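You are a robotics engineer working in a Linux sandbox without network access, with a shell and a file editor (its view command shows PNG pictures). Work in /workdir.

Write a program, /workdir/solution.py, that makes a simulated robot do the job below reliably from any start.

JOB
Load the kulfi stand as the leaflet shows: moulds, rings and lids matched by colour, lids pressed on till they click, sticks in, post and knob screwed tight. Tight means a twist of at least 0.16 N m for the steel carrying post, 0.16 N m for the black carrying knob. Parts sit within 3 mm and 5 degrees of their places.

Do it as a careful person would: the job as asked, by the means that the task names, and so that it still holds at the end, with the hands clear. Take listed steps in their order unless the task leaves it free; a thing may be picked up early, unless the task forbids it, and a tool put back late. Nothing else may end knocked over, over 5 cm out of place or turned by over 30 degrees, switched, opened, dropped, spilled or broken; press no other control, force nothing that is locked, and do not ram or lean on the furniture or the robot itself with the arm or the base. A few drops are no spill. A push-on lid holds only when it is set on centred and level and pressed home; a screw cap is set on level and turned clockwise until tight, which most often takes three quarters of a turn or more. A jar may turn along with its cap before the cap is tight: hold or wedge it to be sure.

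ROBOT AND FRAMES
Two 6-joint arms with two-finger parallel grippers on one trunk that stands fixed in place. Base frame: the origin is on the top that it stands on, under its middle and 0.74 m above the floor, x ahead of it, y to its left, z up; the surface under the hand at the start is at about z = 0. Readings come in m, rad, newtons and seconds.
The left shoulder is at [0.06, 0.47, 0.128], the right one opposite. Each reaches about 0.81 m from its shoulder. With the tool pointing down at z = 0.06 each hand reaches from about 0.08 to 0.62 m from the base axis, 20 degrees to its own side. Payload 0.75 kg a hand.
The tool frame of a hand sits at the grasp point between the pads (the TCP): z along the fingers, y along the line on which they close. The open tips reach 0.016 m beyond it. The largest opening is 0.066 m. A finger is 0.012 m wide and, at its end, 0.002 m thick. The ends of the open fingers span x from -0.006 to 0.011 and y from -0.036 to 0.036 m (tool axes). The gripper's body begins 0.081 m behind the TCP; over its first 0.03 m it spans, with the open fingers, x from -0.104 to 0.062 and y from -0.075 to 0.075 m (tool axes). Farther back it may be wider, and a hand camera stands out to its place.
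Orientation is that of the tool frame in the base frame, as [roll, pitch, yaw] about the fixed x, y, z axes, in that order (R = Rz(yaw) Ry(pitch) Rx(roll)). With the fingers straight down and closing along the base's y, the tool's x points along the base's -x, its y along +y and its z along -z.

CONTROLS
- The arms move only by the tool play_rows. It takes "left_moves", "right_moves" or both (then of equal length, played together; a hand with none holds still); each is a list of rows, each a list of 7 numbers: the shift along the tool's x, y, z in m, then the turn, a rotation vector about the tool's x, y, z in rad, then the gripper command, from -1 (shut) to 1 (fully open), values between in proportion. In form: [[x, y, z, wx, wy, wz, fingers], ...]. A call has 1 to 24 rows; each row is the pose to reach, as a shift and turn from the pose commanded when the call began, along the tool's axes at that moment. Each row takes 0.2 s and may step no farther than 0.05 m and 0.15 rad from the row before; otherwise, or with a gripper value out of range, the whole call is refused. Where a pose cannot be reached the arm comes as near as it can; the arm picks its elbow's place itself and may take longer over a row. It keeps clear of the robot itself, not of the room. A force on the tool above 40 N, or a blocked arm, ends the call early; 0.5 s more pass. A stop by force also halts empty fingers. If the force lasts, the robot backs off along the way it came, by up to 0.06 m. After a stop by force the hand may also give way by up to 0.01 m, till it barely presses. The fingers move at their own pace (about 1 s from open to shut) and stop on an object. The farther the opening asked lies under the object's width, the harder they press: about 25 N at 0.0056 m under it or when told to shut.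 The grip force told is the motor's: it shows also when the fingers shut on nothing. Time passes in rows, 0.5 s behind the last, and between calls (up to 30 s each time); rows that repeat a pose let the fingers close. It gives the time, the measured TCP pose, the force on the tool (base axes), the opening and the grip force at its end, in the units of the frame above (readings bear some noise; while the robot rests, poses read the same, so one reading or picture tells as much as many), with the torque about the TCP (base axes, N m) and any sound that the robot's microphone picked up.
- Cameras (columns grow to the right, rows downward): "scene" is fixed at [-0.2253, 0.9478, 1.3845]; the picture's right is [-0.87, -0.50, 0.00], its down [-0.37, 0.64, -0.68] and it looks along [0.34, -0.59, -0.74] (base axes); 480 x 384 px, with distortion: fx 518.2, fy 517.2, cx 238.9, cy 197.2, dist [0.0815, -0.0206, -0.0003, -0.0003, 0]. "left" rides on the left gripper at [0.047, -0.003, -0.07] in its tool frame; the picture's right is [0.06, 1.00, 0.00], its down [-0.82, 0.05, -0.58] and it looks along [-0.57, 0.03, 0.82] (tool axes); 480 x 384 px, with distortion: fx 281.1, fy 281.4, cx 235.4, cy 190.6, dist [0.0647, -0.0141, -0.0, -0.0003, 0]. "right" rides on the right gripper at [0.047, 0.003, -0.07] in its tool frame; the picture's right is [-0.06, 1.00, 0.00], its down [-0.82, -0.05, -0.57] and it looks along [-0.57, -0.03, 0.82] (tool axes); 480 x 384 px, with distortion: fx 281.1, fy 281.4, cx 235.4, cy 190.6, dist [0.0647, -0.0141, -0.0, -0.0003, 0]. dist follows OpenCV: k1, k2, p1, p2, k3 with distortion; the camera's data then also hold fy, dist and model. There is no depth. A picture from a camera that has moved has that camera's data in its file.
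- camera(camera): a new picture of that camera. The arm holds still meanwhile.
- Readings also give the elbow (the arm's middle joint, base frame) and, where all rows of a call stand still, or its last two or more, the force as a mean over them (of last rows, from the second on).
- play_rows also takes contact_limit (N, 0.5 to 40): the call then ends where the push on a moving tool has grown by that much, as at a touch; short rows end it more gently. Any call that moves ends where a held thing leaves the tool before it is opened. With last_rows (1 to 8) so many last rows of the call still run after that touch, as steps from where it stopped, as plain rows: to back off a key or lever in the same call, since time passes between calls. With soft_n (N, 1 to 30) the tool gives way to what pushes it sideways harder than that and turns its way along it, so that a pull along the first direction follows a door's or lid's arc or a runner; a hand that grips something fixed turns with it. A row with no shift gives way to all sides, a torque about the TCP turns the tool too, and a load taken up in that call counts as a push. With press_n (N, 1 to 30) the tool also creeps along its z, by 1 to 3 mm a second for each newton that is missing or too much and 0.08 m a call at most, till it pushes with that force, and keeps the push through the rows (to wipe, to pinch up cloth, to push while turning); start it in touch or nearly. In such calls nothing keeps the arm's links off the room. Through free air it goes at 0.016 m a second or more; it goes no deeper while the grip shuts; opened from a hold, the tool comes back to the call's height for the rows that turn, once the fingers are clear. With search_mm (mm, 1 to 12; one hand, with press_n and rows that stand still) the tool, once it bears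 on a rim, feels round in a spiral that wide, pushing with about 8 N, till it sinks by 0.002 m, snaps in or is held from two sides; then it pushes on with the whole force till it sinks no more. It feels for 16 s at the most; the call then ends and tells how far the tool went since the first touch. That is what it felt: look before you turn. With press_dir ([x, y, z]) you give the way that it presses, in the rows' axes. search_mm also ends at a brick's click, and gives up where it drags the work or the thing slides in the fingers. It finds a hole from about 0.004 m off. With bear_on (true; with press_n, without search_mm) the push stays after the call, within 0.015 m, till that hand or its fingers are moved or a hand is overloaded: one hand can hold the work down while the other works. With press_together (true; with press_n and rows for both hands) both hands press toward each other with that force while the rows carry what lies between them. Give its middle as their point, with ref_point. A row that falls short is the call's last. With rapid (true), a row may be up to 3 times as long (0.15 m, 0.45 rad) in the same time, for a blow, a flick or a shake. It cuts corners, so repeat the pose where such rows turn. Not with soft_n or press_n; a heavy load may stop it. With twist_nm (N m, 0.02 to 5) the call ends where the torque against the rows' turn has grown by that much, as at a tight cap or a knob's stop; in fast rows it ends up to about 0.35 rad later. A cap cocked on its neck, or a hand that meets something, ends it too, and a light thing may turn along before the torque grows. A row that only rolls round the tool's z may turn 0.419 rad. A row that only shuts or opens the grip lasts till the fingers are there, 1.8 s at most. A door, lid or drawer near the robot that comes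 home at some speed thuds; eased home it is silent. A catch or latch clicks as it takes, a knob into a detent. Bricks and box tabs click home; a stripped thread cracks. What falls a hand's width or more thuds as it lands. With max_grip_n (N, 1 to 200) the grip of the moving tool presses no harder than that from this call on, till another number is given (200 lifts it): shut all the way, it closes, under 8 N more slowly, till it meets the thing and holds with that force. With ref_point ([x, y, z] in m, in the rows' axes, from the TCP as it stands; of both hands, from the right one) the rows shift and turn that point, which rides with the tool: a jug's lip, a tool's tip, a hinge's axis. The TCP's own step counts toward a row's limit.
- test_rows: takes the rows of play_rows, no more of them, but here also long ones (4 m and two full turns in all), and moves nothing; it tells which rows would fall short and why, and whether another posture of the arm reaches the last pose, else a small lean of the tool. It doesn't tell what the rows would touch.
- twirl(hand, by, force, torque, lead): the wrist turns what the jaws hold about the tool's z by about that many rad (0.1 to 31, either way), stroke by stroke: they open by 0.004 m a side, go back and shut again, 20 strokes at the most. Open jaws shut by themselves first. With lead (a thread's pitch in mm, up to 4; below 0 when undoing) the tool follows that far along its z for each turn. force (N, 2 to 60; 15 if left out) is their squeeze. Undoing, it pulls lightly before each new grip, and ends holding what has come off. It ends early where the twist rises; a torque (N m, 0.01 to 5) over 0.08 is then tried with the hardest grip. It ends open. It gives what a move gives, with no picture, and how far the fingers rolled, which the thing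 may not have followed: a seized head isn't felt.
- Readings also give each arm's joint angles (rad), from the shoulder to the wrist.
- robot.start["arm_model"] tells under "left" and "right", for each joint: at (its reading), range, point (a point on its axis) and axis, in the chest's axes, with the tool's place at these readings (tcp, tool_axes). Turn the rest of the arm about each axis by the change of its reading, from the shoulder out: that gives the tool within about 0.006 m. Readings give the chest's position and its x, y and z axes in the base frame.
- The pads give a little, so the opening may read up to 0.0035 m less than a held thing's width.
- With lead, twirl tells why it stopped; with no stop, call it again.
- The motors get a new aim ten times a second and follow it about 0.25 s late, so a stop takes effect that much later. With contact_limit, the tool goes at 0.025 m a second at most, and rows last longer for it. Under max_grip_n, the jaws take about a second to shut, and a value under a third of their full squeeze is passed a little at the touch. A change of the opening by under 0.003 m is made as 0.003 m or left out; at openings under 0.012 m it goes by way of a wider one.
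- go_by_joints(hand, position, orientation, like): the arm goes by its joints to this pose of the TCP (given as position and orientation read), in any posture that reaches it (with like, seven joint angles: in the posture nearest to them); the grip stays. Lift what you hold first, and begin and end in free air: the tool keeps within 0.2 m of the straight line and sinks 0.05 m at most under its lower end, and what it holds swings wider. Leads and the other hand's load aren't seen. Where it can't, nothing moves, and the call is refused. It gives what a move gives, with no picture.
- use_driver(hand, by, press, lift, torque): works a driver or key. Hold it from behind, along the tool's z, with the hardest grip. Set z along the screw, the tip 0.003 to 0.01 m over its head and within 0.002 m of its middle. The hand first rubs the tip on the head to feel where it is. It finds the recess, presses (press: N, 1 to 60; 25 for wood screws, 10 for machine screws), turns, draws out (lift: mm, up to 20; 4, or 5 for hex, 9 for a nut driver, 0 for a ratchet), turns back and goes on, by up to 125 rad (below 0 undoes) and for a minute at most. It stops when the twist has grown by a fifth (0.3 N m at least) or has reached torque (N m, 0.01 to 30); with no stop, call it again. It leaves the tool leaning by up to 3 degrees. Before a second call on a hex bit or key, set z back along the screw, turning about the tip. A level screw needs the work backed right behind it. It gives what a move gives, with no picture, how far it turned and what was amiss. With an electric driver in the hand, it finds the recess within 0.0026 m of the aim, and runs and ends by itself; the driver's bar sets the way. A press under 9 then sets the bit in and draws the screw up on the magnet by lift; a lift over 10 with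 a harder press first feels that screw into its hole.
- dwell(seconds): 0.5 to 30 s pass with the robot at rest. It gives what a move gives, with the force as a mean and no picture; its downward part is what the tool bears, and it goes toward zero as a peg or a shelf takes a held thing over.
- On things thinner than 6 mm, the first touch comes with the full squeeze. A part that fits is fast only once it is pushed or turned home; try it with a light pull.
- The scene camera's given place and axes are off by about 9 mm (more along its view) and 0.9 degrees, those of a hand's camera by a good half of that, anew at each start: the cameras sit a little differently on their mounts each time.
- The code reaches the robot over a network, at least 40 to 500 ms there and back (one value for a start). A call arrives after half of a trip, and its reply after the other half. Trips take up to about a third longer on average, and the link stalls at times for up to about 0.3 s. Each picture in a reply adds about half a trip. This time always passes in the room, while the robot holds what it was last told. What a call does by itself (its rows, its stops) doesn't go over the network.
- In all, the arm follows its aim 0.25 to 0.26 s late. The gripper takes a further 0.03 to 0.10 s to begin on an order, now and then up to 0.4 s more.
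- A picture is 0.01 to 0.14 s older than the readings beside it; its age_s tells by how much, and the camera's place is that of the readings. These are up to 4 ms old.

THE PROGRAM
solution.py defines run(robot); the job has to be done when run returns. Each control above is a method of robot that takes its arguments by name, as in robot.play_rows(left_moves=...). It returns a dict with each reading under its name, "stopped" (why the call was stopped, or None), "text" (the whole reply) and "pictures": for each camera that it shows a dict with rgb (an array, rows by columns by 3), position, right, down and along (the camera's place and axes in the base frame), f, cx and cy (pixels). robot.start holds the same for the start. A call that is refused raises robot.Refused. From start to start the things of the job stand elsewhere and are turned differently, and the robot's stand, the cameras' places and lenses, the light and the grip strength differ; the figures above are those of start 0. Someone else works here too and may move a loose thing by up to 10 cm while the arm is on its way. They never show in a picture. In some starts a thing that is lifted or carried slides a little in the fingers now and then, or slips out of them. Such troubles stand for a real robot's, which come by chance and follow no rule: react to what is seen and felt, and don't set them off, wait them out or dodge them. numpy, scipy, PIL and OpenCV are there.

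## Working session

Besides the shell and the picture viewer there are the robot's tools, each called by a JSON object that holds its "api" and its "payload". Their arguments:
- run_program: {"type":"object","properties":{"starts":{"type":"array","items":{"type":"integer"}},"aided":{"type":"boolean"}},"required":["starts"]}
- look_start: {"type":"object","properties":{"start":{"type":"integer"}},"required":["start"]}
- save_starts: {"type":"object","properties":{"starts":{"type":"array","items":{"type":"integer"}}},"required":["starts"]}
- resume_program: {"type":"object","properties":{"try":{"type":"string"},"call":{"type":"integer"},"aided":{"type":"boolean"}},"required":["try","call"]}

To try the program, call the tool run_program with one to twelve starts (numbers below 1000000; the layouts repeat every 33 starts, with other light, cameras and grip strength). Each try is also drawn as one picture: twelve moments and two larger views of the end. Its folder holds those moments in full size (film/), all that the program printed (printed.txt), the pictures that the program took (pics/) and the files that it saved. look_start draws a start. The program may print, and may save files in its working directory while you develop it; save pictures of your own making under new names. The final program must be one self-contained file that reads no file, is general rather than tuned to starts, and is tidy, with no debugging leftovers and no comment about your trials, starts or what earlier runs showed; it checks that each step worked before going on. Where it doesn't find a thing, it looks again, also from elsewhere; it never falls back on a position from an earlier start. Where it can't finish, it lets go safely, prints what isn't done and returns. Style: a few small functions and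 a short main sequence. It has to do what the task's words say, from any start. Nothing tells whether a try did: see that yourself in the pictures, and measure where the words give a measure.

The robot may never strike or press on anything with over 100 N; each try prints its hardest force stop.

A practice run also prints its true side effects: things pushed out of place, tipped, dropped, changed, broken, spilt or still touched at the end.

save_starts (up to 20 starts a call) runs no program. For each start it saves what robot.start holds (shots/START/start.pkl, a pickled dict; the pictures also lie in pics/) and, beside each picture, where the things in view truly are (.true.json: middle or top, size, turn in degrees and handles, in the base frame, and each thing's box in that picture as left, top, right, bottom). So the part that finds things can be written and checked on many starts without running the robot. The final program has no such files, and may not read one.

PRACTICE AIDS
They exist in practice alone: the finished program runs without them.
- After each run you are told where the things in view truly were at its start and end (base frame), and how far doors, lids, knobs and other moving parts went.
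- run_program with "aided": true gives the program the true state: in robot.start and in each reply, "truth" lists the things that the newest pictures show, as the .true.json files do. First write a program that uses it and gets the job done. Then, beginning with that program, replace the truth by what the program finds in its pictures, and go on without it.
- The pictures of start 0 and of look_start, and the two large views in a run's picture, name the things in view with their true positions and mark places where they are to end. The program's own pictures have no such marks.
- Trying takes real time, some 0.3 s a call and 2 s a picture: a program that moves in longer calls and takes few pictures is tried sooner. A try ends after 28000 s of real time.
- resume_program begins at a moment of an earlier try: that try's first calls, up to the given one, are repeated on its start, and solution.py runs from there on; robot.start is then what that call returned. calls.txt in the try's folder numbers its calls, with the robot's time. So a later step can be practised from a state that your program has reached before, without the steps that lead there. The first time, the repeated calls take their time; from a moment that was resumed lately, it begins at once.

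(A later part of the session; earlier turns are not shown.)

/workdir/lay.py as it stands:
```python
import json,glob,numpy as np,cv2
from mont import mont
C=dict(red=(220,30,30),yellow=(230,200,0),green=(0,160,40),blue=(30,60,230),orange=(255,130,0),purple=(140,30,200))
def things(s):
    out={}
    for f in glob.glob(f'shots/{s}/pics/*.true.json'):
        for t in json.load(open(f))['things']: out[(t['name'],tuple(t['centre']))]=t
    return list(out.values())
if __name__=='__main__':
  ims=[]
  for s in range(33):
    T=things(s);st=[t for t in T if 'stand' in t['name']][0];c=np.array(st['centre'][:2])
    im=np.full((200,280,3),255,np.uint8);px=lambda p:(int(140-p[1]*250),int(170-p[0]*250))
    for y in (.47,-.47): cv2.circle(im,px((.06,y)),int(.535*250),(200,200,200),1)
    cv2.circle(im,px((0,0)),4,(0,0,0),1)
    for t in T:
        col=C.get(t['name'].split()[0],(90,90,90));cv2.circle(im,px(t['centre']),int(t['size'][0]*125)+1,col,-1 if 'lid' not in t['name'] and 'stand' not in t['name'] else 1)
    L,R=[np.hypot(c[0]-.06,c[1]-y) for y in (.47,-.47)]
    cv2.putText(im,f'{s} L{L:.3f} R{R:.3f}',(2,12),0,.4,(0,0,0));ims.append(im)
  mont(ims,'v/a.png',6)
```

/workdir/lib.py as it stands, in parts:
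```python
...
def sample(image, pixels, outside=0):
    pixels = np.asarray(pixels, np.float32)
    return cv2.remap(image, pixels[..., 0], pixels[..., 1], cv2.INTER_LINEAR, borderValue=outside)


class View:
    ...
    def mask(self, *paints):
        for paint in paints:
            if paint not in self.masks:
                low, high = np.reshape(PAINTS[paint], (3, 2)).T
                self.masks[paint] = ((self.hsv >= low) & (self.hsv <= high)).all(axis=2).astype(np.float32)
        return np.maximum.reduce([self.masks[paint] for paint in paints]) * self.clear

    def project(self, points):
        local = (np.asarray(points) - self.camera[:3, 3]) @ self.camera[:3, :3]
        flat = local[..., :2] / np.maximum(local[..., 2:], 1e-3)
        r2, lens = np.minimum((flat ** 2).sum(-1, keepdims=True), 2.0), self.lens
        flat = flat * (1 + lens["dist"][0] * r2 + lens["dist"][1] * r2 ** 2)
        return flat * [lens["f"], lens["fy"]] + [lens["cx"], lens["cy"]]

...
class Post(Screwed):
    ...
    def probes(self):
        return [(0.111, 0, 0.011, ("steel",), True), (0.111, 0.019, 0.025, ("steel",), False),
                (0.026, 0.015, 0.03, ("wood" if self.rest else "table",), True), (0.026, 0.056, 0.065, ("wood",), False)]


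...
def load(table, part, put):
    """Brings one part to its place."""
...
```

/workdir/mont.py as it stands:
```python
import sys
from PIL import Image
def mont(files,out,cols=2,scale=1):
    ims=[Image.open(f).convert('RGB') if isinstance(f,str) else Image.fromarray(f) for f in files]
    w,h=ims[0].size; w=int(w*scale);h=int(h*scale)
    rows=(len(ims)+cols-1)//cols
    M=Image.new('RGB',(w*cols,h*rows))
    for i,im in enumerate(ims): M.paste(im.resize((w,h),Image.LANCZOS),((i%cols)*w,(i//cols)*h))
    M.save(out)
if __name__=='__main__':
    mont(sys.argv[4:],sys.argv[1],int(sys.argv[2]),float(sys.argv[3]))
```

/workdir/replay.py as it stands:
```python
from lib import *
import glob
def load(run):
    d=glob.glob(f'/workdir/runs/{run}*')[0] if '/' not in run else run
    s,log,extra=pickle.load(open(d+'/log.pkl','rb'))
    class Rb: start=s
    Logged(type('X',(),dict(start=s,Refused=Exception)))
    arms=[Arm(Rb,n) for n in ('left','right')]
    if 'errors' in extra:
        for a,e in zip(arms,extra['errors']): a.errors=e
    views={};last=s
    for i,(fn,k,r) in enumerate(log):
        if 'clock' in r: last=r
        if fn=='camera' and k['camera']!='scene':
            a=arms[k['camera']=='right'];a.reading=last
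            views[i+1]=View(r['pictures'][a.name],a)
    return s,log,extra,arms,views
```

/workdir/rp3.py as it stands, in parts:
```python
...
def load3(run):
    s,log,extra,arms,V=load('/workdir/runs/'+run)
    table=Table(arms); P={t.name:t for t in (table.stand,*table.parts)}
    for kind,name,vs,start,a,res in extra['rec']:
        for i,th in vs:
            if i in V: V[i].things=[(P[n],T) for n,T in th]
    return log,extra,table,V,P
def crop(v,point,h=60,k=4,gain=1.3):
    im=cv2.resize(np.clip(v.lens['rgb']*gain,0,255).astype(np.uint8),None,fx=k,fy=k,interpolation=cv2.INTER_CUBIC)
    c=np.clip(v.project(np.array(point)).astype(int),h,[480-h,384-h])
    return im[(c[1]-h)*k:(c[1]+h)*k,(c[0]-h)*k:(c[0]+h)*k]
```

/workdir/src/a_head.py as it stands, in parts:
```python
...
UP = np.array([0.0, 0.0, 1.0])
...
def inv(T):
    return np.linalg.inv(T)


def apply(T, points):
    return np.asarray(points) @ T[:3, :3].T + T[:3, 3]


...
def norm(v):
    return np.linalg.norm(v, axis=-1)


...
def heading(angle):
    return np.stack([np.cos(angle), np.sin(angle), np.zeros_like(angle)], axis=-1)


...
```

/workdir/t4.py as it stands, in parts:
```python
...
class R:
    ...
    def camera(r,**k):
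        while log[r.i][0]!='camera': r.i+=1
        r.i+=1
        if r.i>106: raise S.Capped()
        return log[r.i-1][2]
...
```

```bash
cd /workdir && cat src/dev.py mock.py rp3.py t7.py; cat ex/full.py ex/stock.py; cat build.sh; ls; ls v | head -80
```

```text
import pickle, time, os, sys, glob
np.set_printoptions(precision=4, suppress=True, linewidth=220)
NOTES, REC = [], []
class Capped(Exception): pass
class Logged:
    def __init__(s, robot):
        s.r = robot; s.start = robot.start; s.Refused = robot.Refused; s.log = []; Logged.me = s; s.t0 = time.time()
    def __getattr__(s, fn):
        def f(**k):
            if len(s.log) > 1900 or time.time() - s.t0 > 6500: raise Capped()
            r = getattr(s.r, fn)(**k)
            keep = dict(r)
            if r.get('pictures'):
                keep['pictures'] = {n: p for n, p in r['pictures'].items() if fn == 'camera'}
            s.log.append((fn, k, keep))
            extra = {a: b for a, b in r.items() if not (a in s.start or a in ('taken', 'truth') or 'joints allow' in a or 'mean force' in a or 'stops so far' in a or a.startswith('stopped'))}
            if extra or r['stopped']: note('  !', fn, r['stopped'], extra)
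            return r
        return f
def note(*a):
    NOTES.append('%4d ' % len(Logged.me.log) + ' '.join(str(round(x, 4) if isinstance(x, float) else x) for x in a))
def dump(**extra):
    extra['rec'] = REC
    open('notes.txt', 'w').write('\n'.join(NOTES) + '\n')
    pickle.dump((Logged.me.start, Logged.me.log, extra), open('log.pkl', 'wb'))
def mm(x): return (np.asarray(x) * 1e3).round(1)
def watch(owner, name, after=None, before=None):
    f = owner[name] if isinstance(owner, dict) else getattr(owner, name)
    def g(*a, **k):
        if before: before(*a, **k)
        try: r = f(*a, **k)
        except Trouble as t:
            if name in ('load', 'screw_tight', 'calibrate'): note('TROUBLE', t)
            raise
        if after: after(r, *a, **k)
        return r
    if isinstance(owner, dict): owner[name] = g
    else: setattr(owner, name, g)
G = globals()
FITS = []
def snap_(v): return (getattr(v, 'id', None), [(t.name, T) for t, T in v.things])
def best_fit(): 
    f = max(FITS, key=lambda f: f.score); n = len(FITS); FITS.clear(); return n, f.count, round(f.share, 2), mm(f.change), f.pose[:3, 3]
watch(Fit, '__init__', lambda r, s, *a, **k: FITS.append(s))
watch(Arm, 'look', lambda v, s: setattr(v, 'id', len(Logged.me.log)))
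def a_measure(r, part, views, start, *a):
    note('measure', part.name, *best_fit()[1:]); REC.append(('measure', part.name, [snap_(v) for v in views], start, a, r))
watch(G, 'measure', a_measure, lambda *a: FITS.clear())
def b_grip(arm, view): FITS.clear(); arm._b = arm.held, snap_(view)
def a_grip(r, arm, view):
    p = arm.load; note('in hand', p.name, *best_fit()[:3], mm(untwist(pose(-p.grip*UP) @ inv(arm._b[0]) @ arm.held @ pose(p.grip*UP))), 'w', view.width)
    REC.append(('grip', p.name, [arm._b[1]], arm._b[0], (), arm.held))
watch(G, 'check_grip', a_grip, b_grip)
def b_stand(t, views): FITS.clear(); t._b = t.stand.found
def a_stand(r, t, views): note('stand', r, *best_fit(), 'yaw', round(np.arctan2(t.stand.found[1, 0], t.stand.found[0, 0]), 3)); REC.append(('stand', 'stand', [snap_(v) for v in views], t._b, (), t.stand.found))
watch(Table, 'see_stand', a_stand, b_stand)
watch(Table, 'refind_stand', None, lambda *a: note('refind'))
watch(Table, 'take_stock', lambda r, t, *a: note('survey', [(p.name[:3], None if p.found is None else p.found[:2, 3].round(3).tolist()) for p in t.parts if not p.done]))
watch(G, 'likely_places', lambda r, part, *a: note('  survey scores', part.name, [round(float(s), 2) for p, s in r[:8 if isinstance(part, Stick) else 3]]))
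watch(G, 'adjust', lambda r, arms, s: s[-1][1].shape is not RINGS and note('calib', r[0][:2, 3], r[1].round(1), mm(s[-1][0].arm.errors)))
watch(G, 'route', lambda r, t, part: note('plan', part.name, r.cost, *(() if r.arm is None else (r.arm.name, 'lean', round(np.arccos(-r.held[2, 2]), 2), 'turn', round(r.yaw - r.arm.bearing(part.pose[:3, 3]), 2), None if r.spot is None else r.spot[:2, 3]))))
def a_settle(r, arm, T, point, within, ahead=False):
    q = arm.sunk(T, point) if ahead else arm.joints()
    if within < 0.002: note('settle', sys._getframe(2).f_code.co_name, mm(apply(arm.tool(q), point) - apply(T, point)), *([mm(apply(arm.tool(), point) - apply(T, point))[2]] * ahead))
watch(Arm, 'settle', a_settle)
watch(Arm, 'sink', lambda r, arm, T, point: note('sink', mm(apply(arm.tool(), point) - apply(T, point)), 'z', mm(apply(arm.tool(), point)[2]), arm.value('contact_force')))
watch(Arm, 'press', lambda r, arm, f: note('  press', mm(arm.tool()[:3, 3]), arm.value('contact_force')))
watch(Arm, 'set_fingers', lambda r, arm, o: o == 0 and note('grip', arm.value('width'), arm.value('finger_force')))
watch(G, 'release', None, lambda arm, part, T: note('release', mm(above(arm, T)), 'vs nominal', mm(apply(arm.tool(), arm.held[:3, 3]) - part.place[:3, 3])))
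watch(G, 'set_down', None, lambda *a: note('SET DOWN'))
watch(G, 'press_from_above', None, lambda *a: note('FROM ABOVE'))
watch(G, 'stroke_for', lambda r, arm, part: note('screw', arm.name, r[0], r[1] is not None and np.ptp(r[1])))
watch(G, 'stroke', lambda r, t, arm, part, *a: note('stroke', r, part.turned))
watch(Arm, 'twist_felt', lambda r, arm: note('  twist', r))
watch(G, 'tighten', lambda r, *a: note('tighten', r))
watch(G, 'calibrate'); watch(G, 'screw_tight', None, lambda t, part: checkpoint(part.name + '_on', t))
SEEN = set()
def b_load(t, part, put):
    kind = type(part).__name__
    if kind not in SEEN: SEEN.add(kind); checkpoint(kind, t)
    note('=====', part.name, 'clock', Logged.me.log[-1][2].get('clock') if Logged.me.log else 0, 'real', round(time.time() - Logged.me.t0), 'cpu', round(time.process_time()))
watch(G, 'load', None, b_load)

def checkpoint(name, table):
    note('CHECKPOINT', name)
    things = [table.stand] + table.parts
    pickle.dump(dict(calls=len(Logged.me.log), start={k: v for k, v in Logged.me.start.items()}, blocks=table.blocks, bare=table.bare, busy=table.arms.index(table.busy),
        arms=[(a.errors, a.aim, a.opening, a.balance, a.reading) for a in table.arms],
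        things=[(t.found, t.done, getattr(t, 'turned', 0), getattr(t, 'tight', 0)) for t in things]), open(f'cp_{name}.pkl', 'wb'))
def restore(robot, path):
    cp = pickle.load(open(path, 'rb'))
    robot.start = cp['start']
    arms = [Arm(robot, n) for n in ('left', 'right')]
    for a, x in zip(arms, cp['arms']): a.errors, a.aim, a.opening, a.balance, a.reading = x
    table = Table(arms)
    table.blocks, table.bare, table.busy = cp['blocks'], cp['bare'], arms[cp['busy']]
    for t, x in zip([table.stand] + table.parts, cp['things']):
        t.found, t.done = x[:2]
        if isinstance(t, Screwed): t.turned, t.tight = x[2:]
    return table
def resume_path(robot):
    if robot.start['clock'] < 1: return None
    best = []
    for p in sorted(glob.glob('/workdir/runs/*/cp_*.pkl')):
        if p < '/workdir/runs/029': continue
        cp = pickle.load(open(p, 'rb'))
        best.append((sum(norm(np.array(a[4][n + '_position']) - robot.start[n + '_position']) for a, n in zip(cp['arms'], ('left', 'right'))), p))
    note('resume', min(best)); return min(best)[1]
import os, sys, pickle, types, time, traceback
import numpy as np
from lay import things
src=''.join(open(f).read() for f in sorted(__import__('glob').glob('src/[a-w]_*.py')))
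def trial(n):
    M=types.ModuleType('m'); exec(compile(src,'sol','exec'),M.__dict__)
    start=pickle.load(open(f'shots/{n}/start.pkl','rb')); rng=np.random.default_rng(n); TH=things(n); out=[]
    class Robot:
        class Refused(Exception): pass
        def __init__(s):
            s.start=start; s.k={a:M.Arm(s,a) for a in ('left','right')}; s.C={a:k.read_tool() for a,k in s.k.items()}
            s.q={a:k.joints() for a,k in s.k.items()}; s.aim=dict(s.q); s.w={a:.066 for a in s.k}; s.n=0; s.rows=0; s.turn=0; s.tw=0
            s.G={a:M.inv(k.forward(k.joints())[0])@k.read_tool() for a,k in s.k.items()}
        def reply(s,**x):
            s.n+=1; r=dict(start,stopped=None); r.update(x)
            for a,k in s.k.items():
                T=k.forward(s.q[a])[0]@s.G[a]; q7=np.zeros(7); q7[M.JOINTS]=s.q[a]
                r.update({a+'_position':T[:3,3],a+'_orientation':M.Rotation.from_matrix(T[:3,:3]).as_euler('xyz'),a+'_joint angles':q7,a+'_width':s.w[a],a+'_torque':[0,0,s.tw]})
            return r
        def dwell(s,**k): return s.reply()
        def play_rows(s,**kw):
            a=[x for x in kw if 'moves' in x][0][:-6]; k=s.k[a]; rows=np.array(kw[a+'_moves']); last=np.eye(4); s.rows+=len(rows)
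            for row in rows:
                d=M.untwist(M.inv(last)@M.twist(row[:6])); last=M.twist(row[:6])
                if M.norm(d[:3])>.05 or M.norm(d[3:])>.15: out.append('REFUSED'); raise s.Refused('row')
                Cr=s.C[a]@last@M.inv(s.G[a]); aim=s.aim[a]
                for _ in range(3):
                    T,J=k.forward(aim); aim=aim+np.linalg.solve(J.T@J+1e-6*np.eye(6),J.T@np.r_[Cr[:3,3]-T[:3,3],M.untwist(Cr@M.inv(T))[3:]])
                s.aim[a]=aim; sag,st=k.slack(aim); s.q[a]=np.clip(s.q[a],aim+sag-st,aim+sag+st)
            s.C[a]=s.C[a]@last; g=rows[-1,6]; s.w[a]=cur[0].width-.001 if g==-1 else (g+1)*.033
            s.tw=.35 if g==-1 else .05
            if 'twist_nm' in kw and cur[0].turned>cur[0].thread/M.PITCH-1: 
                s.C[a]=k.forward(s.q[a])[0]@s.G[a]; return s.reply(stopped='twist')
            return s.reply(heard='snap') if len(rows)==2 and np.allclose(rows[0],rows[1]) and (g>-1 or rng.random()<.15) else s.reply()
    cur=[None]; R=Robot(); tab=[]
    M.Arm.look=lambda s: types.SimpleNamespace(arm=s,tool=s.tool(),things=[])
    M.measure=lambda part,views,start,*a: start
    M.check_grip=lambda arm,view: 0
    M.Table.see_stand=lambda t,v: True
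    def calibrate(t):
        st=[x for x in TH if 'stand' in x['name']][0]; t.stand.found=M.pose((*st['centre'][:2],0),(0,0,np.radians(st['yaw']))); t.busy=t.right; tab.append(t)
        for a in t.arms: a.go(M.parked(a))
    def survey(t,shift=0):
        if t.bare is not None: return
        if os.path.exists(f'v/stock_{n}.pkl'):
            t.blocks,t.bare,f,t.stand.found=pickle.load(open(f'v/stock_{n}.pkl','rb'))
            for p,x in zip(t.parts,f): p.found=x
            if t.post.found[1,3]>0: return
            t.post.found=M.pose((.45,.35,.0045)); return
        used=[np.array(x['centre'][:2]) for x in TH]; sticks=[x for x in TH if 'stick' in x['name'] and 'rack' not in x['name'] and 'hold' not in x['name']]
        for p in t.parts:
            arm=t.right if isinstance(p,(M.Lid,M.Stick)) else t.left
            c=[x for x in TH if not isinstance(p,M.Stick) and p.name.split()[0] in x['name'] and p.name.split()[-1]==x['name'].split()[-1] and 'stand' not in x['name']]
            if isinstance(p,M.Stick) and sticks: c=[sticks.pop()]
            if c: xy=c[0]['centre'][:2]
            else:
                while True:
                    xy=arm.shoulder[:2]+rng.uniform(.19,.5)*M.heading(-arm.side*rng.uniform(0,1.5))[:2]
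                    if min(M.norm(xy-u) for u in used)>.08 and M.norm(xy-t.stand.point(0)[:2])>.17: used.append(xy); break
            p.found=M.pose((*xy,p.rest))
        g=M.floor_grid((.25,0),(.24,.6),0)[::4,::4].reshape(-1,3)
        t.bare=np.vstack([g[M.norm(g[:,None,:2]-np.array(used)).min(1)>.075],*(p.point(0)*[1,1,0] for p in t.parts)])
    M.calibrate=calibrate; M.Table.survey=survey
    for name in ('load','screw_tight'):
        def wrap(f):
            def g(t,p,*a):
                cur[0]=p
                try: return f(t,p,*a)
                except M.Trouble as e: out.append(f'{p.name}: {e} @{traceback.extract_tb(e.__traceback__)[2].name}'); raise
            return g
        setattr(M,name,wrap(getattr(M,name)))
    rt=M.route
    def route(t,p):
        r=rt(t,p)
        if r.arm is None: out.append('NOPLAN '+p.name); return r
        lean=np.arccos(-r.held[2,2]); home='r' if isinstance(p,(M.Lid,M.Stick)) else 'l'
        if r.spot is not None or r.cost>2.5 or lean>.52 or r.arm.name[0]!=home: out.append('%s%s %s %.2f c%.1f%s'%(p.name[:2],type(p).__name__[0],r.arm.name[0],lean,r.cost,'' if r.spot is None else ' >%.2f,%.2f'%tuple(r.spot[:2,3])))
        os.environ.get('V') and print(p.name,r.cost,r.arm.name,lean,r.spot is not None and r.spot[:2,3],flush=True)
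        return r
    M.route=route
    sf=M.stroke_for; leans=[]; M.stroke_for=lambda a,p:(r:=sf(a,p),leans.append(round(float(r[0]),2)))[0]
    t0=time.time(); M.run(R)
    print(n,R.n,'calls',R.rows,'rows %.0fs'%(time.time()-t0),leans,' | '.join(out),flush=True)
import faulthandler
for n in map(int,sys.argv[1:]): faulthandler.dump_traceback_later(int(os.environ.get("T",200)),exit=True); trial(n)
from ov import *
def load3(run):
    s,log,extra,arms,V=load('/workdir/runs/'+run)
    table=Table(arms); P={t.name:t for t in (table.stand,*table.parts)}
    for kind,name,vs,start,a,res in extra['rec']:
        for i,th in vs:
            if i in V: V[i].things=[(P[n],T) for n,T in th]
    return log,extra,table,V,P
def crop(v,point,h=60,k=4,gain=1.3):
    im=cv2.resize(np.clip(v.lens['rgb']*gain,0,255).astype(np.uint8),None,fx=k,fy=k,interpolation=cv2.INTER_CUBIC)
    c=np.clip(v.project(np.array(point)).astype(int),h,[480-h,384-h])
    return im[(c[1]-h)*k:(c[1]+h)*k,(c[0]-h)*k:(c[0]+h)*k]
from rp3 import *
import sys
for run in sys.argv[1:]:
    log,extra,table,V,P=load3(run)
    first=[int(l.split()[0]) for l in open(f'runs/{run}/notes.txt') if 'CHECKPOINT Mould' in l][0]
    cal=[int(l.split()[0]) for l in open(f'runs/{run}/notes.txt') if ' calib ' in l][-1]
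    cp=pickle.load(open(f'runs/{run}/cp_Mould.pkl','rb')); table.stand.found=cp['things'][0][0]
    views=[v for i,v in V.items() if cal<i<=first]; NOTES.clear(); t0=time.time()
    table.take_stock(views)
    err=[norm((p.found-x[0])[:2,3]) for p,x in zip(table.parts,cp['things'][1:]) if not isinstance(p,Stick)]
    st=[min(norm((p.found-x[0])[:2,3]) for x in cp['things'][13:19]) for p in table.sticks]
    print(run,len(views),'%.0fs'%(time.time()-t0),mm(max(err)),mm(max(st)),len(table.blocks),len(table.bare),' '.join(n[n.index('['):].replace(', ',',').replace('0.','.') for n in NOTES if 'scores' in n),flush=True)
    pickle.dump((table.blocks,table.bare,[p.found for p in table.parts],table.stand.found),open(f'v/stock_{int(run[9:])%33}.pkl','wb'))
    del log,V,views

_run, _Table = run, Table
def run(robot):
    robot = Logged(robot); made = []
    path = resume_path(robot)
    def make(arms):
        made.append(restore(robot, path) if path else _Table(arms)); return made[0]
    G['Table'] = make
    if path:
        _insist = insist
        G['insist'] = lambda name, step, *a: None if name in ('stand', 'table') or step is screw_tight and a[1].tight else _insist(name, step, *a)
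    try:
        _run(robot)
    except Capped:
        note('CAPPED'); print('CAPPED')
    finally:
        note('END real', round(time.time() - robot.t0), 'cpu', round(time.process_time()))
        dump(errors=[a.errors for a in made[0].arms])
        print(len(robot.log), 'calls;', '; '.join(' '.join(n.split()[2:]) for n in NOTES if 'TROUBLE' in n)[:600])

def run(robot):
    robot = Logged(robot)
    table = Table([Arm(robot, n) for n in ('left', 'right')])
    insist('stand', calibrate, table); insist('table', table.survey)
    pickle.dump((table.blocks,table.bare,[p.found for p in table.parts],table.stand.found),open('stock.pkl','wb'))
    arm = table.left; T0 = arm.read_tool()
    for z, bearing in ((0.019, 0), (0.019, -1.4), (0.085, -0.7)):
        for lean in (-0.45, -0.3, -0.15, 0, 0.15):
          for back in (0, 0.06):
            rs = np.arange(0.2, 0.08, -0.006)
            rows = [[*untwist(inv(T0) @ tool_pose(arm.shoulder * [1, 1, 0] + r * heading(np.array(bearing * 1.0)) + z * UP, bearing, lean) @ pose((0, 0, -back))).tolist(), 1.0] for r in rs]
            note('probe', z, bearing, lean, back, robot.r.test_rows(left_moves=rows)['text'][:200])
    dump(errors=[a.errors for a in table.arms])
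#!/bin/bash
# usage: build.sh [dev main]; without one: the final program
cd /workdir
cat src/[a-c]_*.py src/[d-w]_*.py src/dev.py > lib.py
if [ -n "$1" ]; then cat lib.py $1 > solution.py; else cat src/[a-w]_*.py > solution.py; fi
python3 -c "import solution"; python3 -m pyflakes solution.py 2>/dev/null | head
build.sh
cal.py
chain.py
col.py
det.py
drift.py
e2.py
errfit.py
errmod.py
ex
fing.py
fr.py
fr2.py
fr3.py
geo.py
kp.py
lay.py
lib.py
mock.py
mock2.py
mont.py
n.sh
ov.py
pics
replay.py
rp.py
rp3.py
runs
sf.py
shots
show.py
shp.py
solution.py
src
src_021
src_025
src_026
src_027
standfit.py
start0
t1.py
t2.py
t3.py
t4.py
t5.py
t6.py
t7.py
t8.py
tab.py
v
a.png
b.png
standfit.pkl
stock_0.pkl
stock_1.pkl
stock_10.pkl
stock_11.pkl
stock_12.pkl
stock_13.pkl
stock_14.pkl
stock_15.pkl
stock_16.pkl
stock_17.pkl
stock_18.pkl
stock_19.pkl
stock_2.pkl
stock_20.pkl
stock_21.pkl
stock_22.pkl
stock_23.pkl
stock_24.pkl
stock_25.pkl
stock_26.pkl
stock_27.pkl
stock_28.pkl
stock_29.pkl
stock_3.pkl
stock_30.pkl
stock_31.pkl
stock_32.pkl
stock_4.pkl
stock_5.pkl
stock_6.pkl
stock_7.pkl
stock_8.pkl
stock_9.pkl
```

```bash
cd /workdir && cat ov.py && cat > t9.py <<'EOF'
from rp3 import *
import sys
run=sys.argv[1]
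log,extra,table,V,P=load3(run)
p=np.array([0.016,-0.222,0.012])
for i,v in V.items():
    c=v.project(p)
    if 20<c[0]<460 and 20<c[1]<364 and apply(inv(v.camera),p)[2]>0:
        pts=v.project(p+np.vstack([r*heading(np.arange(12)*np.pi/6) for r in (.01,.018)]))
        hsv=sample(v.hsv,pts[None])[0]; raw=sample(v.lens['rgb'].astype(np.float32),pts[None])[0]
        print(i,v.arm.name,c.round(),np.percentile(hsv,[10,50,90],axis=0).round(2).tolist(),np.median(raw,axis=0),v.arm.balance)
EOF
python3 t9.py 029_start204
```

```text
from replay import *
from mont import mont
def overlay(v,shape,T,box=80,k=3,span=3,centre=None,own=()):
    im=cv2.resize(np.clip(v.rgb*1.2,0,255).astype(np.uint8),None,fx=k,fy=k,interpolation=cv2.INTER_CUBIC);eye=apply(inv(T),v.camera[:3,3])
    P=np.vstack([v.project(apply(T,c.outline(eye)[0])) for c in shape])
    for p in P: cv2.circle(im,tuple(((p+.5)*k).astype(int).tolist()),1,(0,255,255),-1)
    for p in trace(v,shape,T,span,[(t.body,P) for t,P in v.things if t not in own])[1]: cv2.circle(im,tuple(((p+.5)*k).astype(int).tolist()),1,(255,0,255),-1)
    h=box;c=np.clip(((P.max(0)+P.min(0))/2 if centre is None else np.array(centre)).astype(int),h,[480-h,384-h])
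    return im[(c[1]-h)*k:(c[1]+h)*k,(c[0]-h)*k:(c[0]+h)*k]
15 left [108. 254.] [[24.91, 0.21, 34.74], [32.6, 0.26, 39.33], [49.65, 0.67, 192.45]] [49.2544 42.7129 36.1909] [0.7529 0.7611 0.7825]
17 left [265. 224.] [[43.19, 0.42, 125.06], [56.85, 0.47, 184.25], [58.41, 0.75, 185.48]] [254.5903 250.4634 136.6104] [0.7529 0.7611 0.7825]
19 left [162. 170.] [[43.79, 0.4, 125.71], [56.55, 0.42, 178.11], [59.04, 0.73, 181.1]] [253.9922 251.2803 147.8643] [0.7529 0.7611 0.7825]
44 right [236. 147.] [[51.16, 0.59, 185.7], [52.23, 0.63, 186.23], [53.32, 0.68, 186.62]] [254.4438 237.0444  94.5513] [0.7794 0.769  0.7875]
46 right [365.  97.] [[57.89, 0.56, 183.88], [58.29, 0.57, 184.41], [58.67, 0.59, 184.78]] [254.2964 254.4771 108.4375] [0.7794 0.769  0.7875]
75 left [ 42. 244.] [[25.56, 0.21, 31.07], [31.71, 0.24, 32.23], [36.15, 0.26, 33.4]] [41.8945 36.8477 30.7476] [0.7529 0.7611 0.7825]
77 left [244. 262.] [[46.66, 0.51, 155.62], [50.25, 0.57, 190.45], [51.68, 0.66, 191.11]] [254.5977 230.6992 107.3047] [0.7529 0.7611 0.7825]
79 left [ 95. 167.] [[15.91, 0.24, 43.49], [23.75, 0.27, 47.71], [50.4, 0.62, 189.24]] [63.4297 51.7891 45.4316] [0.7529 0.7611 0.7825]
```

```bash
cd /workdir && ls runs | tail -40 | tr '\n' ' '; cat replay.py | head -40; ls runs/029_start204; grep -h "scores" runs/029_start204/notes.txt
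```

```text
024_start38 025_start38 026_start49 026_start67 026_start71 026_start84 027_start102 027_start108 027_start111 027_start114 027_start115 027_start116 027_start120 027_start121 027_start123 027_start127 027_start129 027_start130 028_start0 029_start198 029_start199 029_start200 029_start202 029_start203 029_start204 029_start205 029_start206 029_start208 029_start209 029_start211 030_start212 030_start216 030_start217 030_start218 030_start221 030_start223 030_start224 030_start225 030_start227 030_start230 from lib import *
import glob
def load(run):
    d=glob.glob(f'/workdir/runs/{run}*')[0] if '/' not in run else run
    s,log,extra=pickle.load(open(d+'/log.pkl','rb'))
    class Rb: start=s
    Logged(type('X',(),dict(start=s,Refused=Exception)))
    arms=[Arm(Rb,n) for n in ('left','right')]
    if 'errors' in extra:
        for a,e in zip(arms,extra['errors']): a.errors=e
    views={};last=s
    for i,(fn,k,r) in enumerate(log):
        if 'clock' in r: last=r
        if fn=='camera' and k['camera']!='scene':
            a=arms[k['camera']=='right'];a.reading=last
            views[i+1]=View(r['pictures'][a.name],a)
    return s,log,extra,arms,views
calls.txt
film
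film.png
log.pkl
notes.txt
pics
printed.txt
solution.py
stock.pkl
  83   survey scores red mould [0.37]
  83   survey scores yellow mould [0.31, 0.12, 0.06]
  83   survey scores green mould [0.53]
  83   survey scores blue mould [0.27]
  83   survey scores orange mould [0.4]
  83   survey scores purple mould [0.42]
  83   survey scores red lid [0.88, 0.18, 0.13]
  83   survey scores yellow lid [0.29, 0.26, 0.21]
  83   survey scores green lid [0.95, 0.33, 0.24]
  83   survey scores blue lid [0.9, 0.24, 0.17]
  83   survey scores orange lid [0.94, 0.2, 0.11]
  83   survey scores purple lid [0.93, 0.2, 0.15]
  83   survey scores post [0.76, 0.22, 0.22]
  83   survey scores knob [0.88, 0.26, 0.23]
  83   survey scores red mould's stick [0.75, 0.73, 0.72, 0.66, 0.63, 0.41, 0.18]
```

```bash
cd /workdir && for r in runs/029* runs/030*; do echo -n "$r "; grep -h "scores" $r/notes.txt | sed -e 's/.*scores //' -e "s/\(.\)[a-z]* \(.\)[a-z' ]* \[/\1\2[/" -e 's/0\././g' -e 's/, /,/g' | tr '\n' ' '; echo; done
```

```text
runs/029_start198 rm[.26] ym[.46,.09,.05] gm[.48] bm[.13] om[.49] pm[.4] rl[.92,.13,.11] yl[.9,.21,.14] gl[.94,.34,.21] bl[.89,.24,.13] ol[.88,.26,.11] pl[.91,.21,.17] post [.75,.25,.24] knob [.84,.26,.25] rm[.75,.74,.73,.72,.69,.6,.27,.07] 
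runs/029_start199 rm[.35] ym[.3,.1,.08] gm[.51] bm[.24] om[.33] pm[.45] rl[.93,.23,.17] yl[.93,.32,.2] gl[.94,.34,.22] bl[.94,.25,.14] ol[.95,.18,.12] pl[.93,.22,.19] post [.76,.21,.2] knob [.88,.34,.21] rm[.75,.75,.73,.72,.67,.65,.09,.07] 
runs/029_start200 rm[.31] ym[.31,.11,.09] gm[.53] bm[.28] om[.26] pm[.37] rl[.95,.2,.18] yl[.92,.23,.1] gl[.94,.33,.21] bl[.93,.3,.18] ol[.94,.16,.12] pl[.92,.23,.15] post [.22,.18,.17] knob [.88,.25,.25] rm[.77,.77,.75,.75,.64,.51] 
runs/029_start202 rm[.18] ym[.23,.08,.06] gm[.35] bm[.11] om[.35] pm[.4] rl[.93,.19,.15] yl[.92,.18,.18] gl[.94,.32,.15] bl[.94,.27,.12] ol[.65,.13,.1] pl[.92,.16,.14] post [.65,.21,.19] knob [.84,.34,.22] rm[.75,.71,.71,.7,.64,.64,.07,.06] 
runs/029_start203 rm[.33] ym[.28,.1] gm[.44] bm[.28] om[.49] pm[.44] rl[.93,.21,.17] yl[.84,.24,.17] gl[.93,.31,.14] bl[.9,.28,.14] ol[.88,.23,.12] pl[.88,.24,.21] post [.76,.18,.17] knob [.84,.27,.2] rm[.76,.75,.74,.73,.73,.71,.21,.06] 
runs/029_start204 rm[.37] ym[.31,.12,.06] gm[.53] bm[.27] om[.4] pm[.42] rl[.88,.18,.13] yl[.29,.26,.21] gl[.95,.33,.24] bl[.9,.24,.17] ol[.94,.2,.11] pl[.93,.2,.15] post [.76,.22,.22] knob [.88,.26,.23] rm[.75,.73,.72,.66,.63,.41,.18] 
runs/029_start205 rm[.31] ym[.49,.06,.05] gm[.54] bm[.24] om[.48] pm[.36] rl[.91,.19,.17] yl[.84,.23,.2] gl[.84,.3,.17] bl[.89,.24,.19] ol[.84,.23,.11] pl[.9,.2,.1] post [.64,.2,.15] knob [.86,.25,.24] rm[.76,.75,.75,.7,.69,.67,.19,.1] 
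runs/029_start206 rm[.3] ym[.4,.05] gm[.48] bm[.19] om[.56] pm[.44] rl[.94,.22,.2] yl[.91,.19,.14] gl[.8,.36,.22] bl[.93,.28,.14] ol[.91,.33,.1] pl[.95,.18,.16] post [.63,.16,.15] knob [.89,.27,.26] rm[.71,.71,.71,.68,.61,.54,.4,.12] 
runs/029_start208 rm[.33] ym[.37,.1,.07] gm[.49] bm[.25] om[.47] pm[.34] rl[.94,.24,.21] yl[.92,.22,.16] gl[.89,.33,.22] bl[.93,.24,.16] ol[.83,.19,.12] pl[.94,.38,.23] post [.57,.24,.17] knob [.85,.42,.23] rm[.77,.75,.73,.71,.68,.65,.2,.1] 
runs/029_start209 rm[.28] ym[.44,.07,.06] gm[.51] bm[.23] om[.39] pm[.47] rl[.92,.23,.2] yl[.84,.22,.14] gl[.95,.34,.21] bl[.92,.25,.16] ol[.94,.18,.11] pl[.92,.2,.18] post [.72,.21,.18] knob [.74,.26,.23] rm[.77,.75,.75,.73,.73,.65,.13,.06] 
runs/029_start211 rm[.32] ym[.27] gm[.51] bm[.18] om[.44] pm[.36] rl[.93,.22,.22] yl[.84,.23,.13] gl[.96,.38,.21] bl[.91,.26,.14] ol[.92,.35,.12] pl[.89,.22,.13] post [.7,.2,.17] knob [.84,.28,.21] rm[.71,.7,.7,.65,.64,.56,.11,.11] 
runs/030_start212 rm[.23] ym[.42,.13,.08] gm[.44] bm[.11] om[.06] pm[.37] rl[.93,.16,.14] yl[.36,.33,.17] gl[.93,.26,.14] bl[.9,.23,.13] ol[.78,.19,.17] pl[.92,.19,.08] post [.64,.25,.15] knob [.78,.28,.26] rm[.71,.71,.66,.66,.62,.56,.27,.08] 
runs/030_start216 rm[.29] ym[.29,.07,.05] gm[.41] bm[.15] om[.37] pm[.37] rl[.94,.25,.13] yl[.44,.21,.1] gl[.93,.29,.18] bl[.84,.28,.1] ol[.94,.21,.1] pl[.92,.24,.21] post [.76,.17,.17] knob [.79,.25,.23] rm[.73,.73,.71,.67,.66,.52,.28] 
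runs/030_start217 rm[.23] ym[.61,.06,.05] gm[.52] bm[.17] om[.33] pm[.47] rl[.92,.32,.17] yl[.89,.23,.21] gl[.94,.37,.17] bl[.9,.25,.13] ol[.77,.17,.13] pl[.94,.23,.15] post [.69,.21,.2] knob [.89,.22,.22] rm[.77,.75,.72,.7,.64,.51,.26,.05] 
runs/030_start218 rm[.24] ym[.26] gm[.44] bm[.31] om[.33] pm[.41] rl[.9,.2,.19] yl[.9,.22,.19] gl[.92,.29,.18] bl[.86,.24,.14] ol[.92,.16,.1] pl[.92,.19,.18] post [.48,.22,.18] knob [.87,.34,.2] rm[.78,.75,.74,.72,.71,.66,.14,.06] 
runs/030_start221 rm[.35] ym[.39,.1,.09] gm[.46] bm[.09] om[.52] pm[.35,.06] rl[.93,.21,.18] yl[.46,.22,.17] gl[.95,.29,.18] bl[.9,.24,.2] ol[.41,.23,.12] pl[.95,.21,.17] post [.67,.18,.18] knob [.67,.26,.23] rm[.74,.68,.67,.66,.65,.64,.44,.1] 
runs/030_start223 rm[.34] ym[.32] gm[.39] bm[.17] om[.48] pm[.42] rl[.9,.22,.17] yl[.92,.2,.2] gl[.93,.38,.24] bl[.91,.31,.18] ol[.95,.22,.12] pl[.92,.23,.22] post [.76,.26,.2] knob [.89,.2,.18] rm[.75,.74,.68,.67,.6,.56,.24,.11] 
runs/030_start224 rm[.31] ym[.28,.08,.05] gm[.39] bm[.13] om[.56] pm[.35] rl[.93,.21,.17] yl[.75,.2,.09] gl[.94,.37,.16] bl[.94,.3,.14] ol[.78,.23,.1] pl[.95,.25,.19] post [.72,.22,.19] knob [.77,.25,.24] rm[.77,.76,.72,.71,.71,.64,.24,.06] 
runs/030_start225 rm[.32] ym[.29,.12,.06] gm[.43] bm[.33] om[.45] pm[.37] rl[.93,.23,.17] yl[.86,.23,.09] gl[.95,.33,.26] bl[.89,.25,.17] ol[.86,.23,.1] pl[.94,.39,.21] post [.69,.19,.18] knob [.87,.24,.23] rm[.72,.7,.67,.66,.65,.63,.48,.07] 
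runs/030_start227 rm[.31] ym[.39,.07,.06] gm[.44] bm[.19] om[.23] pm[.43] rl[.92,.17,.17] yl[.65,.21,.13] gl[.91,.28,.17] bl[.91,.27,.16] ol[.94,.15,.14] pl[.93,.19,.18] post [.78,.25,.19] knob [.85,.23,.22] rm[.74,.73,.72,.71,.68,.66,.17] 
runs/030_start230 rm[.31] ym[.51] gm[.48] bm[.22] om[.37] pm[.46] rl[.9,.23,.21] yl[.84,.2,.18] gl[.92,.34,.19] bl[.86,.26,.23] ol[.93,.21,.12] pl[.9,.23,.18] post [.72,.19,.17] knob [.88,.39,.25] rm[.79,.78,.78,.73,.53,.42,.24] 
```

```bash
cd /workdir && cat > t9.py <<'EOF'
from rp3 import *
import sys
ims=[]
for arg in sys.argv[1:]:
    run,name=arg.split(':'); name=name.replace('_',' ')
    log,extra,table,V,P=load3(run)
    blocks,bare,f,st=pickle.load(open(f'runs/{run}/stock.pkl','rb'))
    part=P[name]; p=f[table.parts.index(part)][:3,3]
    print(run,name,p)
    cal=[int(l.split()[0]) for l in open(f'runs/{run}/notes.txt') if ' calib ' in l][-1]
    vs=sorted([v for i,v in V.items() if i>cal and sample(v.clear,v.project(p+part.height*UP)[None,None])[0,0]>.9 and apply(inv(v.camera),p)[2]>0],key=lambda v:norm(v.camera[:3,3]-p))[:4]
    for v in vs:
        out=[]
        for h,a,b,paints,w in part.probes[:3]:
            if not w: continue
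            pts=v.project(p*[1,1,0]+h*UP+np.vstack([r*heading(np.arange(12)*np.pi/6) for r in np.linspace(a,b,3)]))
            hsv=sample(v.hsv,pts[None])[0]
            out.append('%.2f '%sample(v.mask(*paints),pts[None]).mean()+str(np.percentile(hsv,[20,50,80],axis=0).T.round(2).tolist()))
        print('  ',*out)
        ims.append(crop(v,p+part.height*.7*UP,h=40,k=3,gain=1))
    ims+=[np.zeros_like(ims[0])]*(4-len(vs))
    del log,V
cv2.imwrite('v/a.png',np.vstack([np.hstack(ims[i:i+4]) for i in range(0,len(ims),4)])[...,::-1])
EOF
python3 t9.py 030_start212:orange_mould 030_start221:blue_mould 030_start221:orange_lid 029_start200:post 030_start212:yellow_lid
```

```text
030_start212 orange mould [0.064 0.3   0.003]
   0.94 [[36.26, 36.74, 37.43], [0.46, 0.48, 0.51], [139.98, 152.12, 162.77]] 0.03 [[17.6, 21.21, 32.47], [0.36, 0.5, 0.62], [119.95, 127.73, 144.62]] 0.67 [[35.81, 37.38, 37.38], [0.49, 0.51, 0.67], [62.51, 124.5, 157.01]]
   1.00 [[36.41, 36.91, 37.83], [0.38, 0.41, 0.44], [178.51, 190.59, 198.14]] 0.14 [[18.01, 21.9, 26.27], [0.42, 0.53, 0.62], [139.37, 167.16, 183.07]] 0.95 [[34.2, 36.29, 37.46], [0.4, 0.41, 0.51], [153.46, 195.91, 195.91]]
   0.69 [[28.23, 32.33, 34.85], [0.49, 0.54, 0.66], [146.27, 155.37, 163.84]] 0.22 [[22.28, 23.36, 29.4], [0.56, 0.65, 0.72], [48.13, 83.72, 148.76]] 1.00 [[22.26, 22.41, 22.7], [0.9, 0.9, 0.91], [139.98, 145.62, 152.56]]
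030_start221 blue mould [0.151 0.186 0.003]
   1.00 [[38.96, 39.33, 40.01], [0.34, 0.36, 0.42], [143.77, 165.75, 174.86]] 0.00 [[0.0, 37.01, 225.58], [0.0, 0.14, 0.24], [0.0, 114.64, 139.46]] 0.65 [[39.15, 39.52, 42.45], [0.35, 0.42, 0.7], [33.68, 156.13, 175.38]]
   0.77 [[38.85, 40.29, 40.65], [0.24, 0.41, 0.43], [107.52, 151.13, 171.92]] 0.23 [[0.0, 38.37, 226.7], [0.0, 0.17, 0.39], [0.0, 84.73, 125.13]] 0.57 [[0.0, 215.06, 215.06], [0.0, 0.31, 0.45], [0.0, 120.14, 126.97]]
   0.95 [[39.41, 39.9, 40.29], [0.35, 0.37, 0.41], [148.21, 161.03, 171.4]] 0.22 [[106.15, 223.56, 241.91], [0.12, 0.16, 0.32], [94.36, 118.18, 134.61]] 0.52 [[39.95, 111.99, 224.82], [0.14, 0.34, 0.44], [104.52, 142.57, 154.08]]
   0.91 [[39.17, 39.63, 40.18], [0.36, 0.38, 0.41], [129.3, 155.28, 167.97]] 0.00 [[10.78, 24.73, 40.8], [0.15, 0.24, 0.29], [129.78, 152.01, 165.97]] 0.97 [[219.13, 219.39, 222.1], [0.62, 0.67, 0.68], [107.78, 114.53, 120.05]]
030_start221 orange lid [ 0.364 -0.153  0.   ]
   0.17 [[27.78, 30.96, 31.71], [0.72, 0.73, 0.75], [177.1, 179.83, 180.21]] 0.19 [[29.73, 31.58, 31.94], [0.73, 0.73, 0.76], [179.36, 180.13, 180.29]]
   0.99 [[25.03, 27.62, 28.58], [0.79, 0.79, 0.81], [180.58, 183.54, 184.01]] 1.00 [[27.14, 27.43, 28.09], [0.8, 0.81, 0.82], [182.7, 183.47, 184.03]]
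   0.42 [[25.04, 30.22, 30.85], [0.76, 0.77, 0.78], [164.58, 173.63, 174.11]] 0.27 [[29.73, 30.6, 31.0], [0.76, 0.77, 0.78], [172.96, 173.72, 174.19]]
   0.95 [[22.95, 24.68, 25.16], [0.79, 0.81, 0.82], [166.7, 201.06, 204.38]] 1.00 [[24.64, 25.0, 25.2], [0.81, 0.81, 0.82], [199.31, 203.86, 204.68]]
029_start200 post [0.313  0.492  0.0045]
   0.87 [[39.64, 40.54, 47.93], [0.12, 0.14, 0.18], [93.06, 104.22, 117.99]] 0.74 [[25.43, 27.64, 28.62], [0.45, 0.53, 0.57], [101.55, 117.76, 134.48]]
030_start212 yellow lid [ 0.139 -0.351  0.   ]
   0.58 [[49.49, 50.41, 50.77], [0.57, 0.61, 0.64], [193.47, 194.16, 194.45]] 0.63 [[50.24, 50.91, 51.3], [0.59, 0.62, 0.64], [193.43, 194.04, 194.42]]
   0.00 [[49.77, 50.31, 51.19], [0.47, 0.48, 0.49], [196.81, 198.46, 199.36]] 0.10 [[49.98, 50.66, 51.17], [0.47, 0.47, 0.48], [197.63, 199.1, 199.83]]
   0.93 [[46.61, 46.97, 47.25], [0.81, 0.86, 0.86], [147.51, 156.82, 178.0]] 1.00 [[46.72, 46.98, 47.24], [0.85, 0.86, 0.87], [151.19, 168.09, 174.91]]
   0.46 [[41.34, 49.4, 54.93], [0.54, 0.59, 0.74], [128.57, 167.1, 183.1]] 0.20 [[50.57, 54.73, 56.04], [0.52, 0.56, 0.59], [171.15, 182.89, 183.22]]
```

View /workdir/v/a.png

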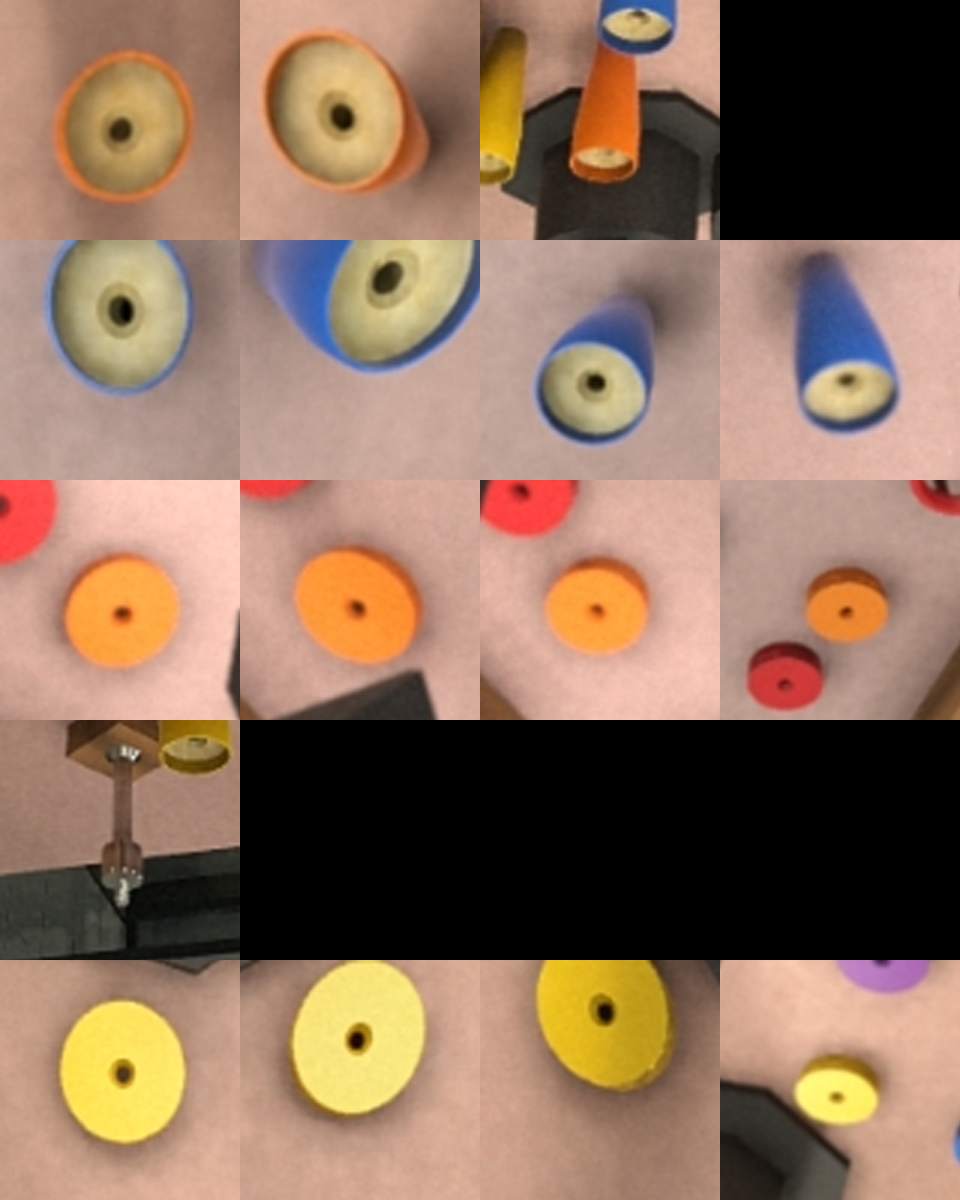

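```bash
cd /workdir && cat > t10.py <<'EOF'
from rp3 import *
import sys
run=sys.argv[1]
log,extra,table,V,P=load3(run)
cal=[int(l.split()[0]) for l in open(f'runs/{run}/notes.txt') if ' calib ' in l][-1]
vs=[v for i,v in V.items() if i>cal and v.arm.name==sys.argv[2]][:12]
print([v.arm.shoulder for v in vs[:1]],len(vs))
ims=[v.lens['rgb'][::1,::1] for v in vs]; ims+=[ims[0]*0]*(12-len(ims))
cv2.imwrite('v/a.png',cv2.resize(np.vstack([np.hstack(ims[i:i+4]) for i in range(0,12,4)]),None,fx=.8,fy=.8,interpolation=cv2.INTER_AREA)[...,::-1])
EOF
python3 t10.py 029_start200 left; python3 -c "
from lay import things
for t in things(2): print(t['name'],t['centre'])"
```

```text
[array([0.0599, 0.4701, 0.128 ])] 10
kulfi stand [0.343, 0.055, 0.034]
red kulfi mould [0.417, 0.229, 0.054]
kulfi stick [0.462, -0.106, 0.051]
yellow kulfi mould [0.232, 0.382, 0.048]
kulfi stick [0.451, -0.16, 0.051]
green kulfi mould [0.491, 0.217, 0.054]
kulfi stick [0.44, -0.214, 0.051]
kulfi stick [0.52, -0.119, 0.051]
orange kulfi mould [0.25, 0.309, 0.048]
kulfi stick [0.509, -0.172, 0.051]
purple kulfi mould [0.503, 0.297, 0.054]
kulfi stick [0.498, -0.226, 0.051]
red mould lid [0.268, -0.226, 0.007]
yellow mould lid [0.161, -0.317, 0.007]
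green mould lid [0.17, -0.092, 0.007]
blue mould lid [0.406, -0.319, 0.007]
```

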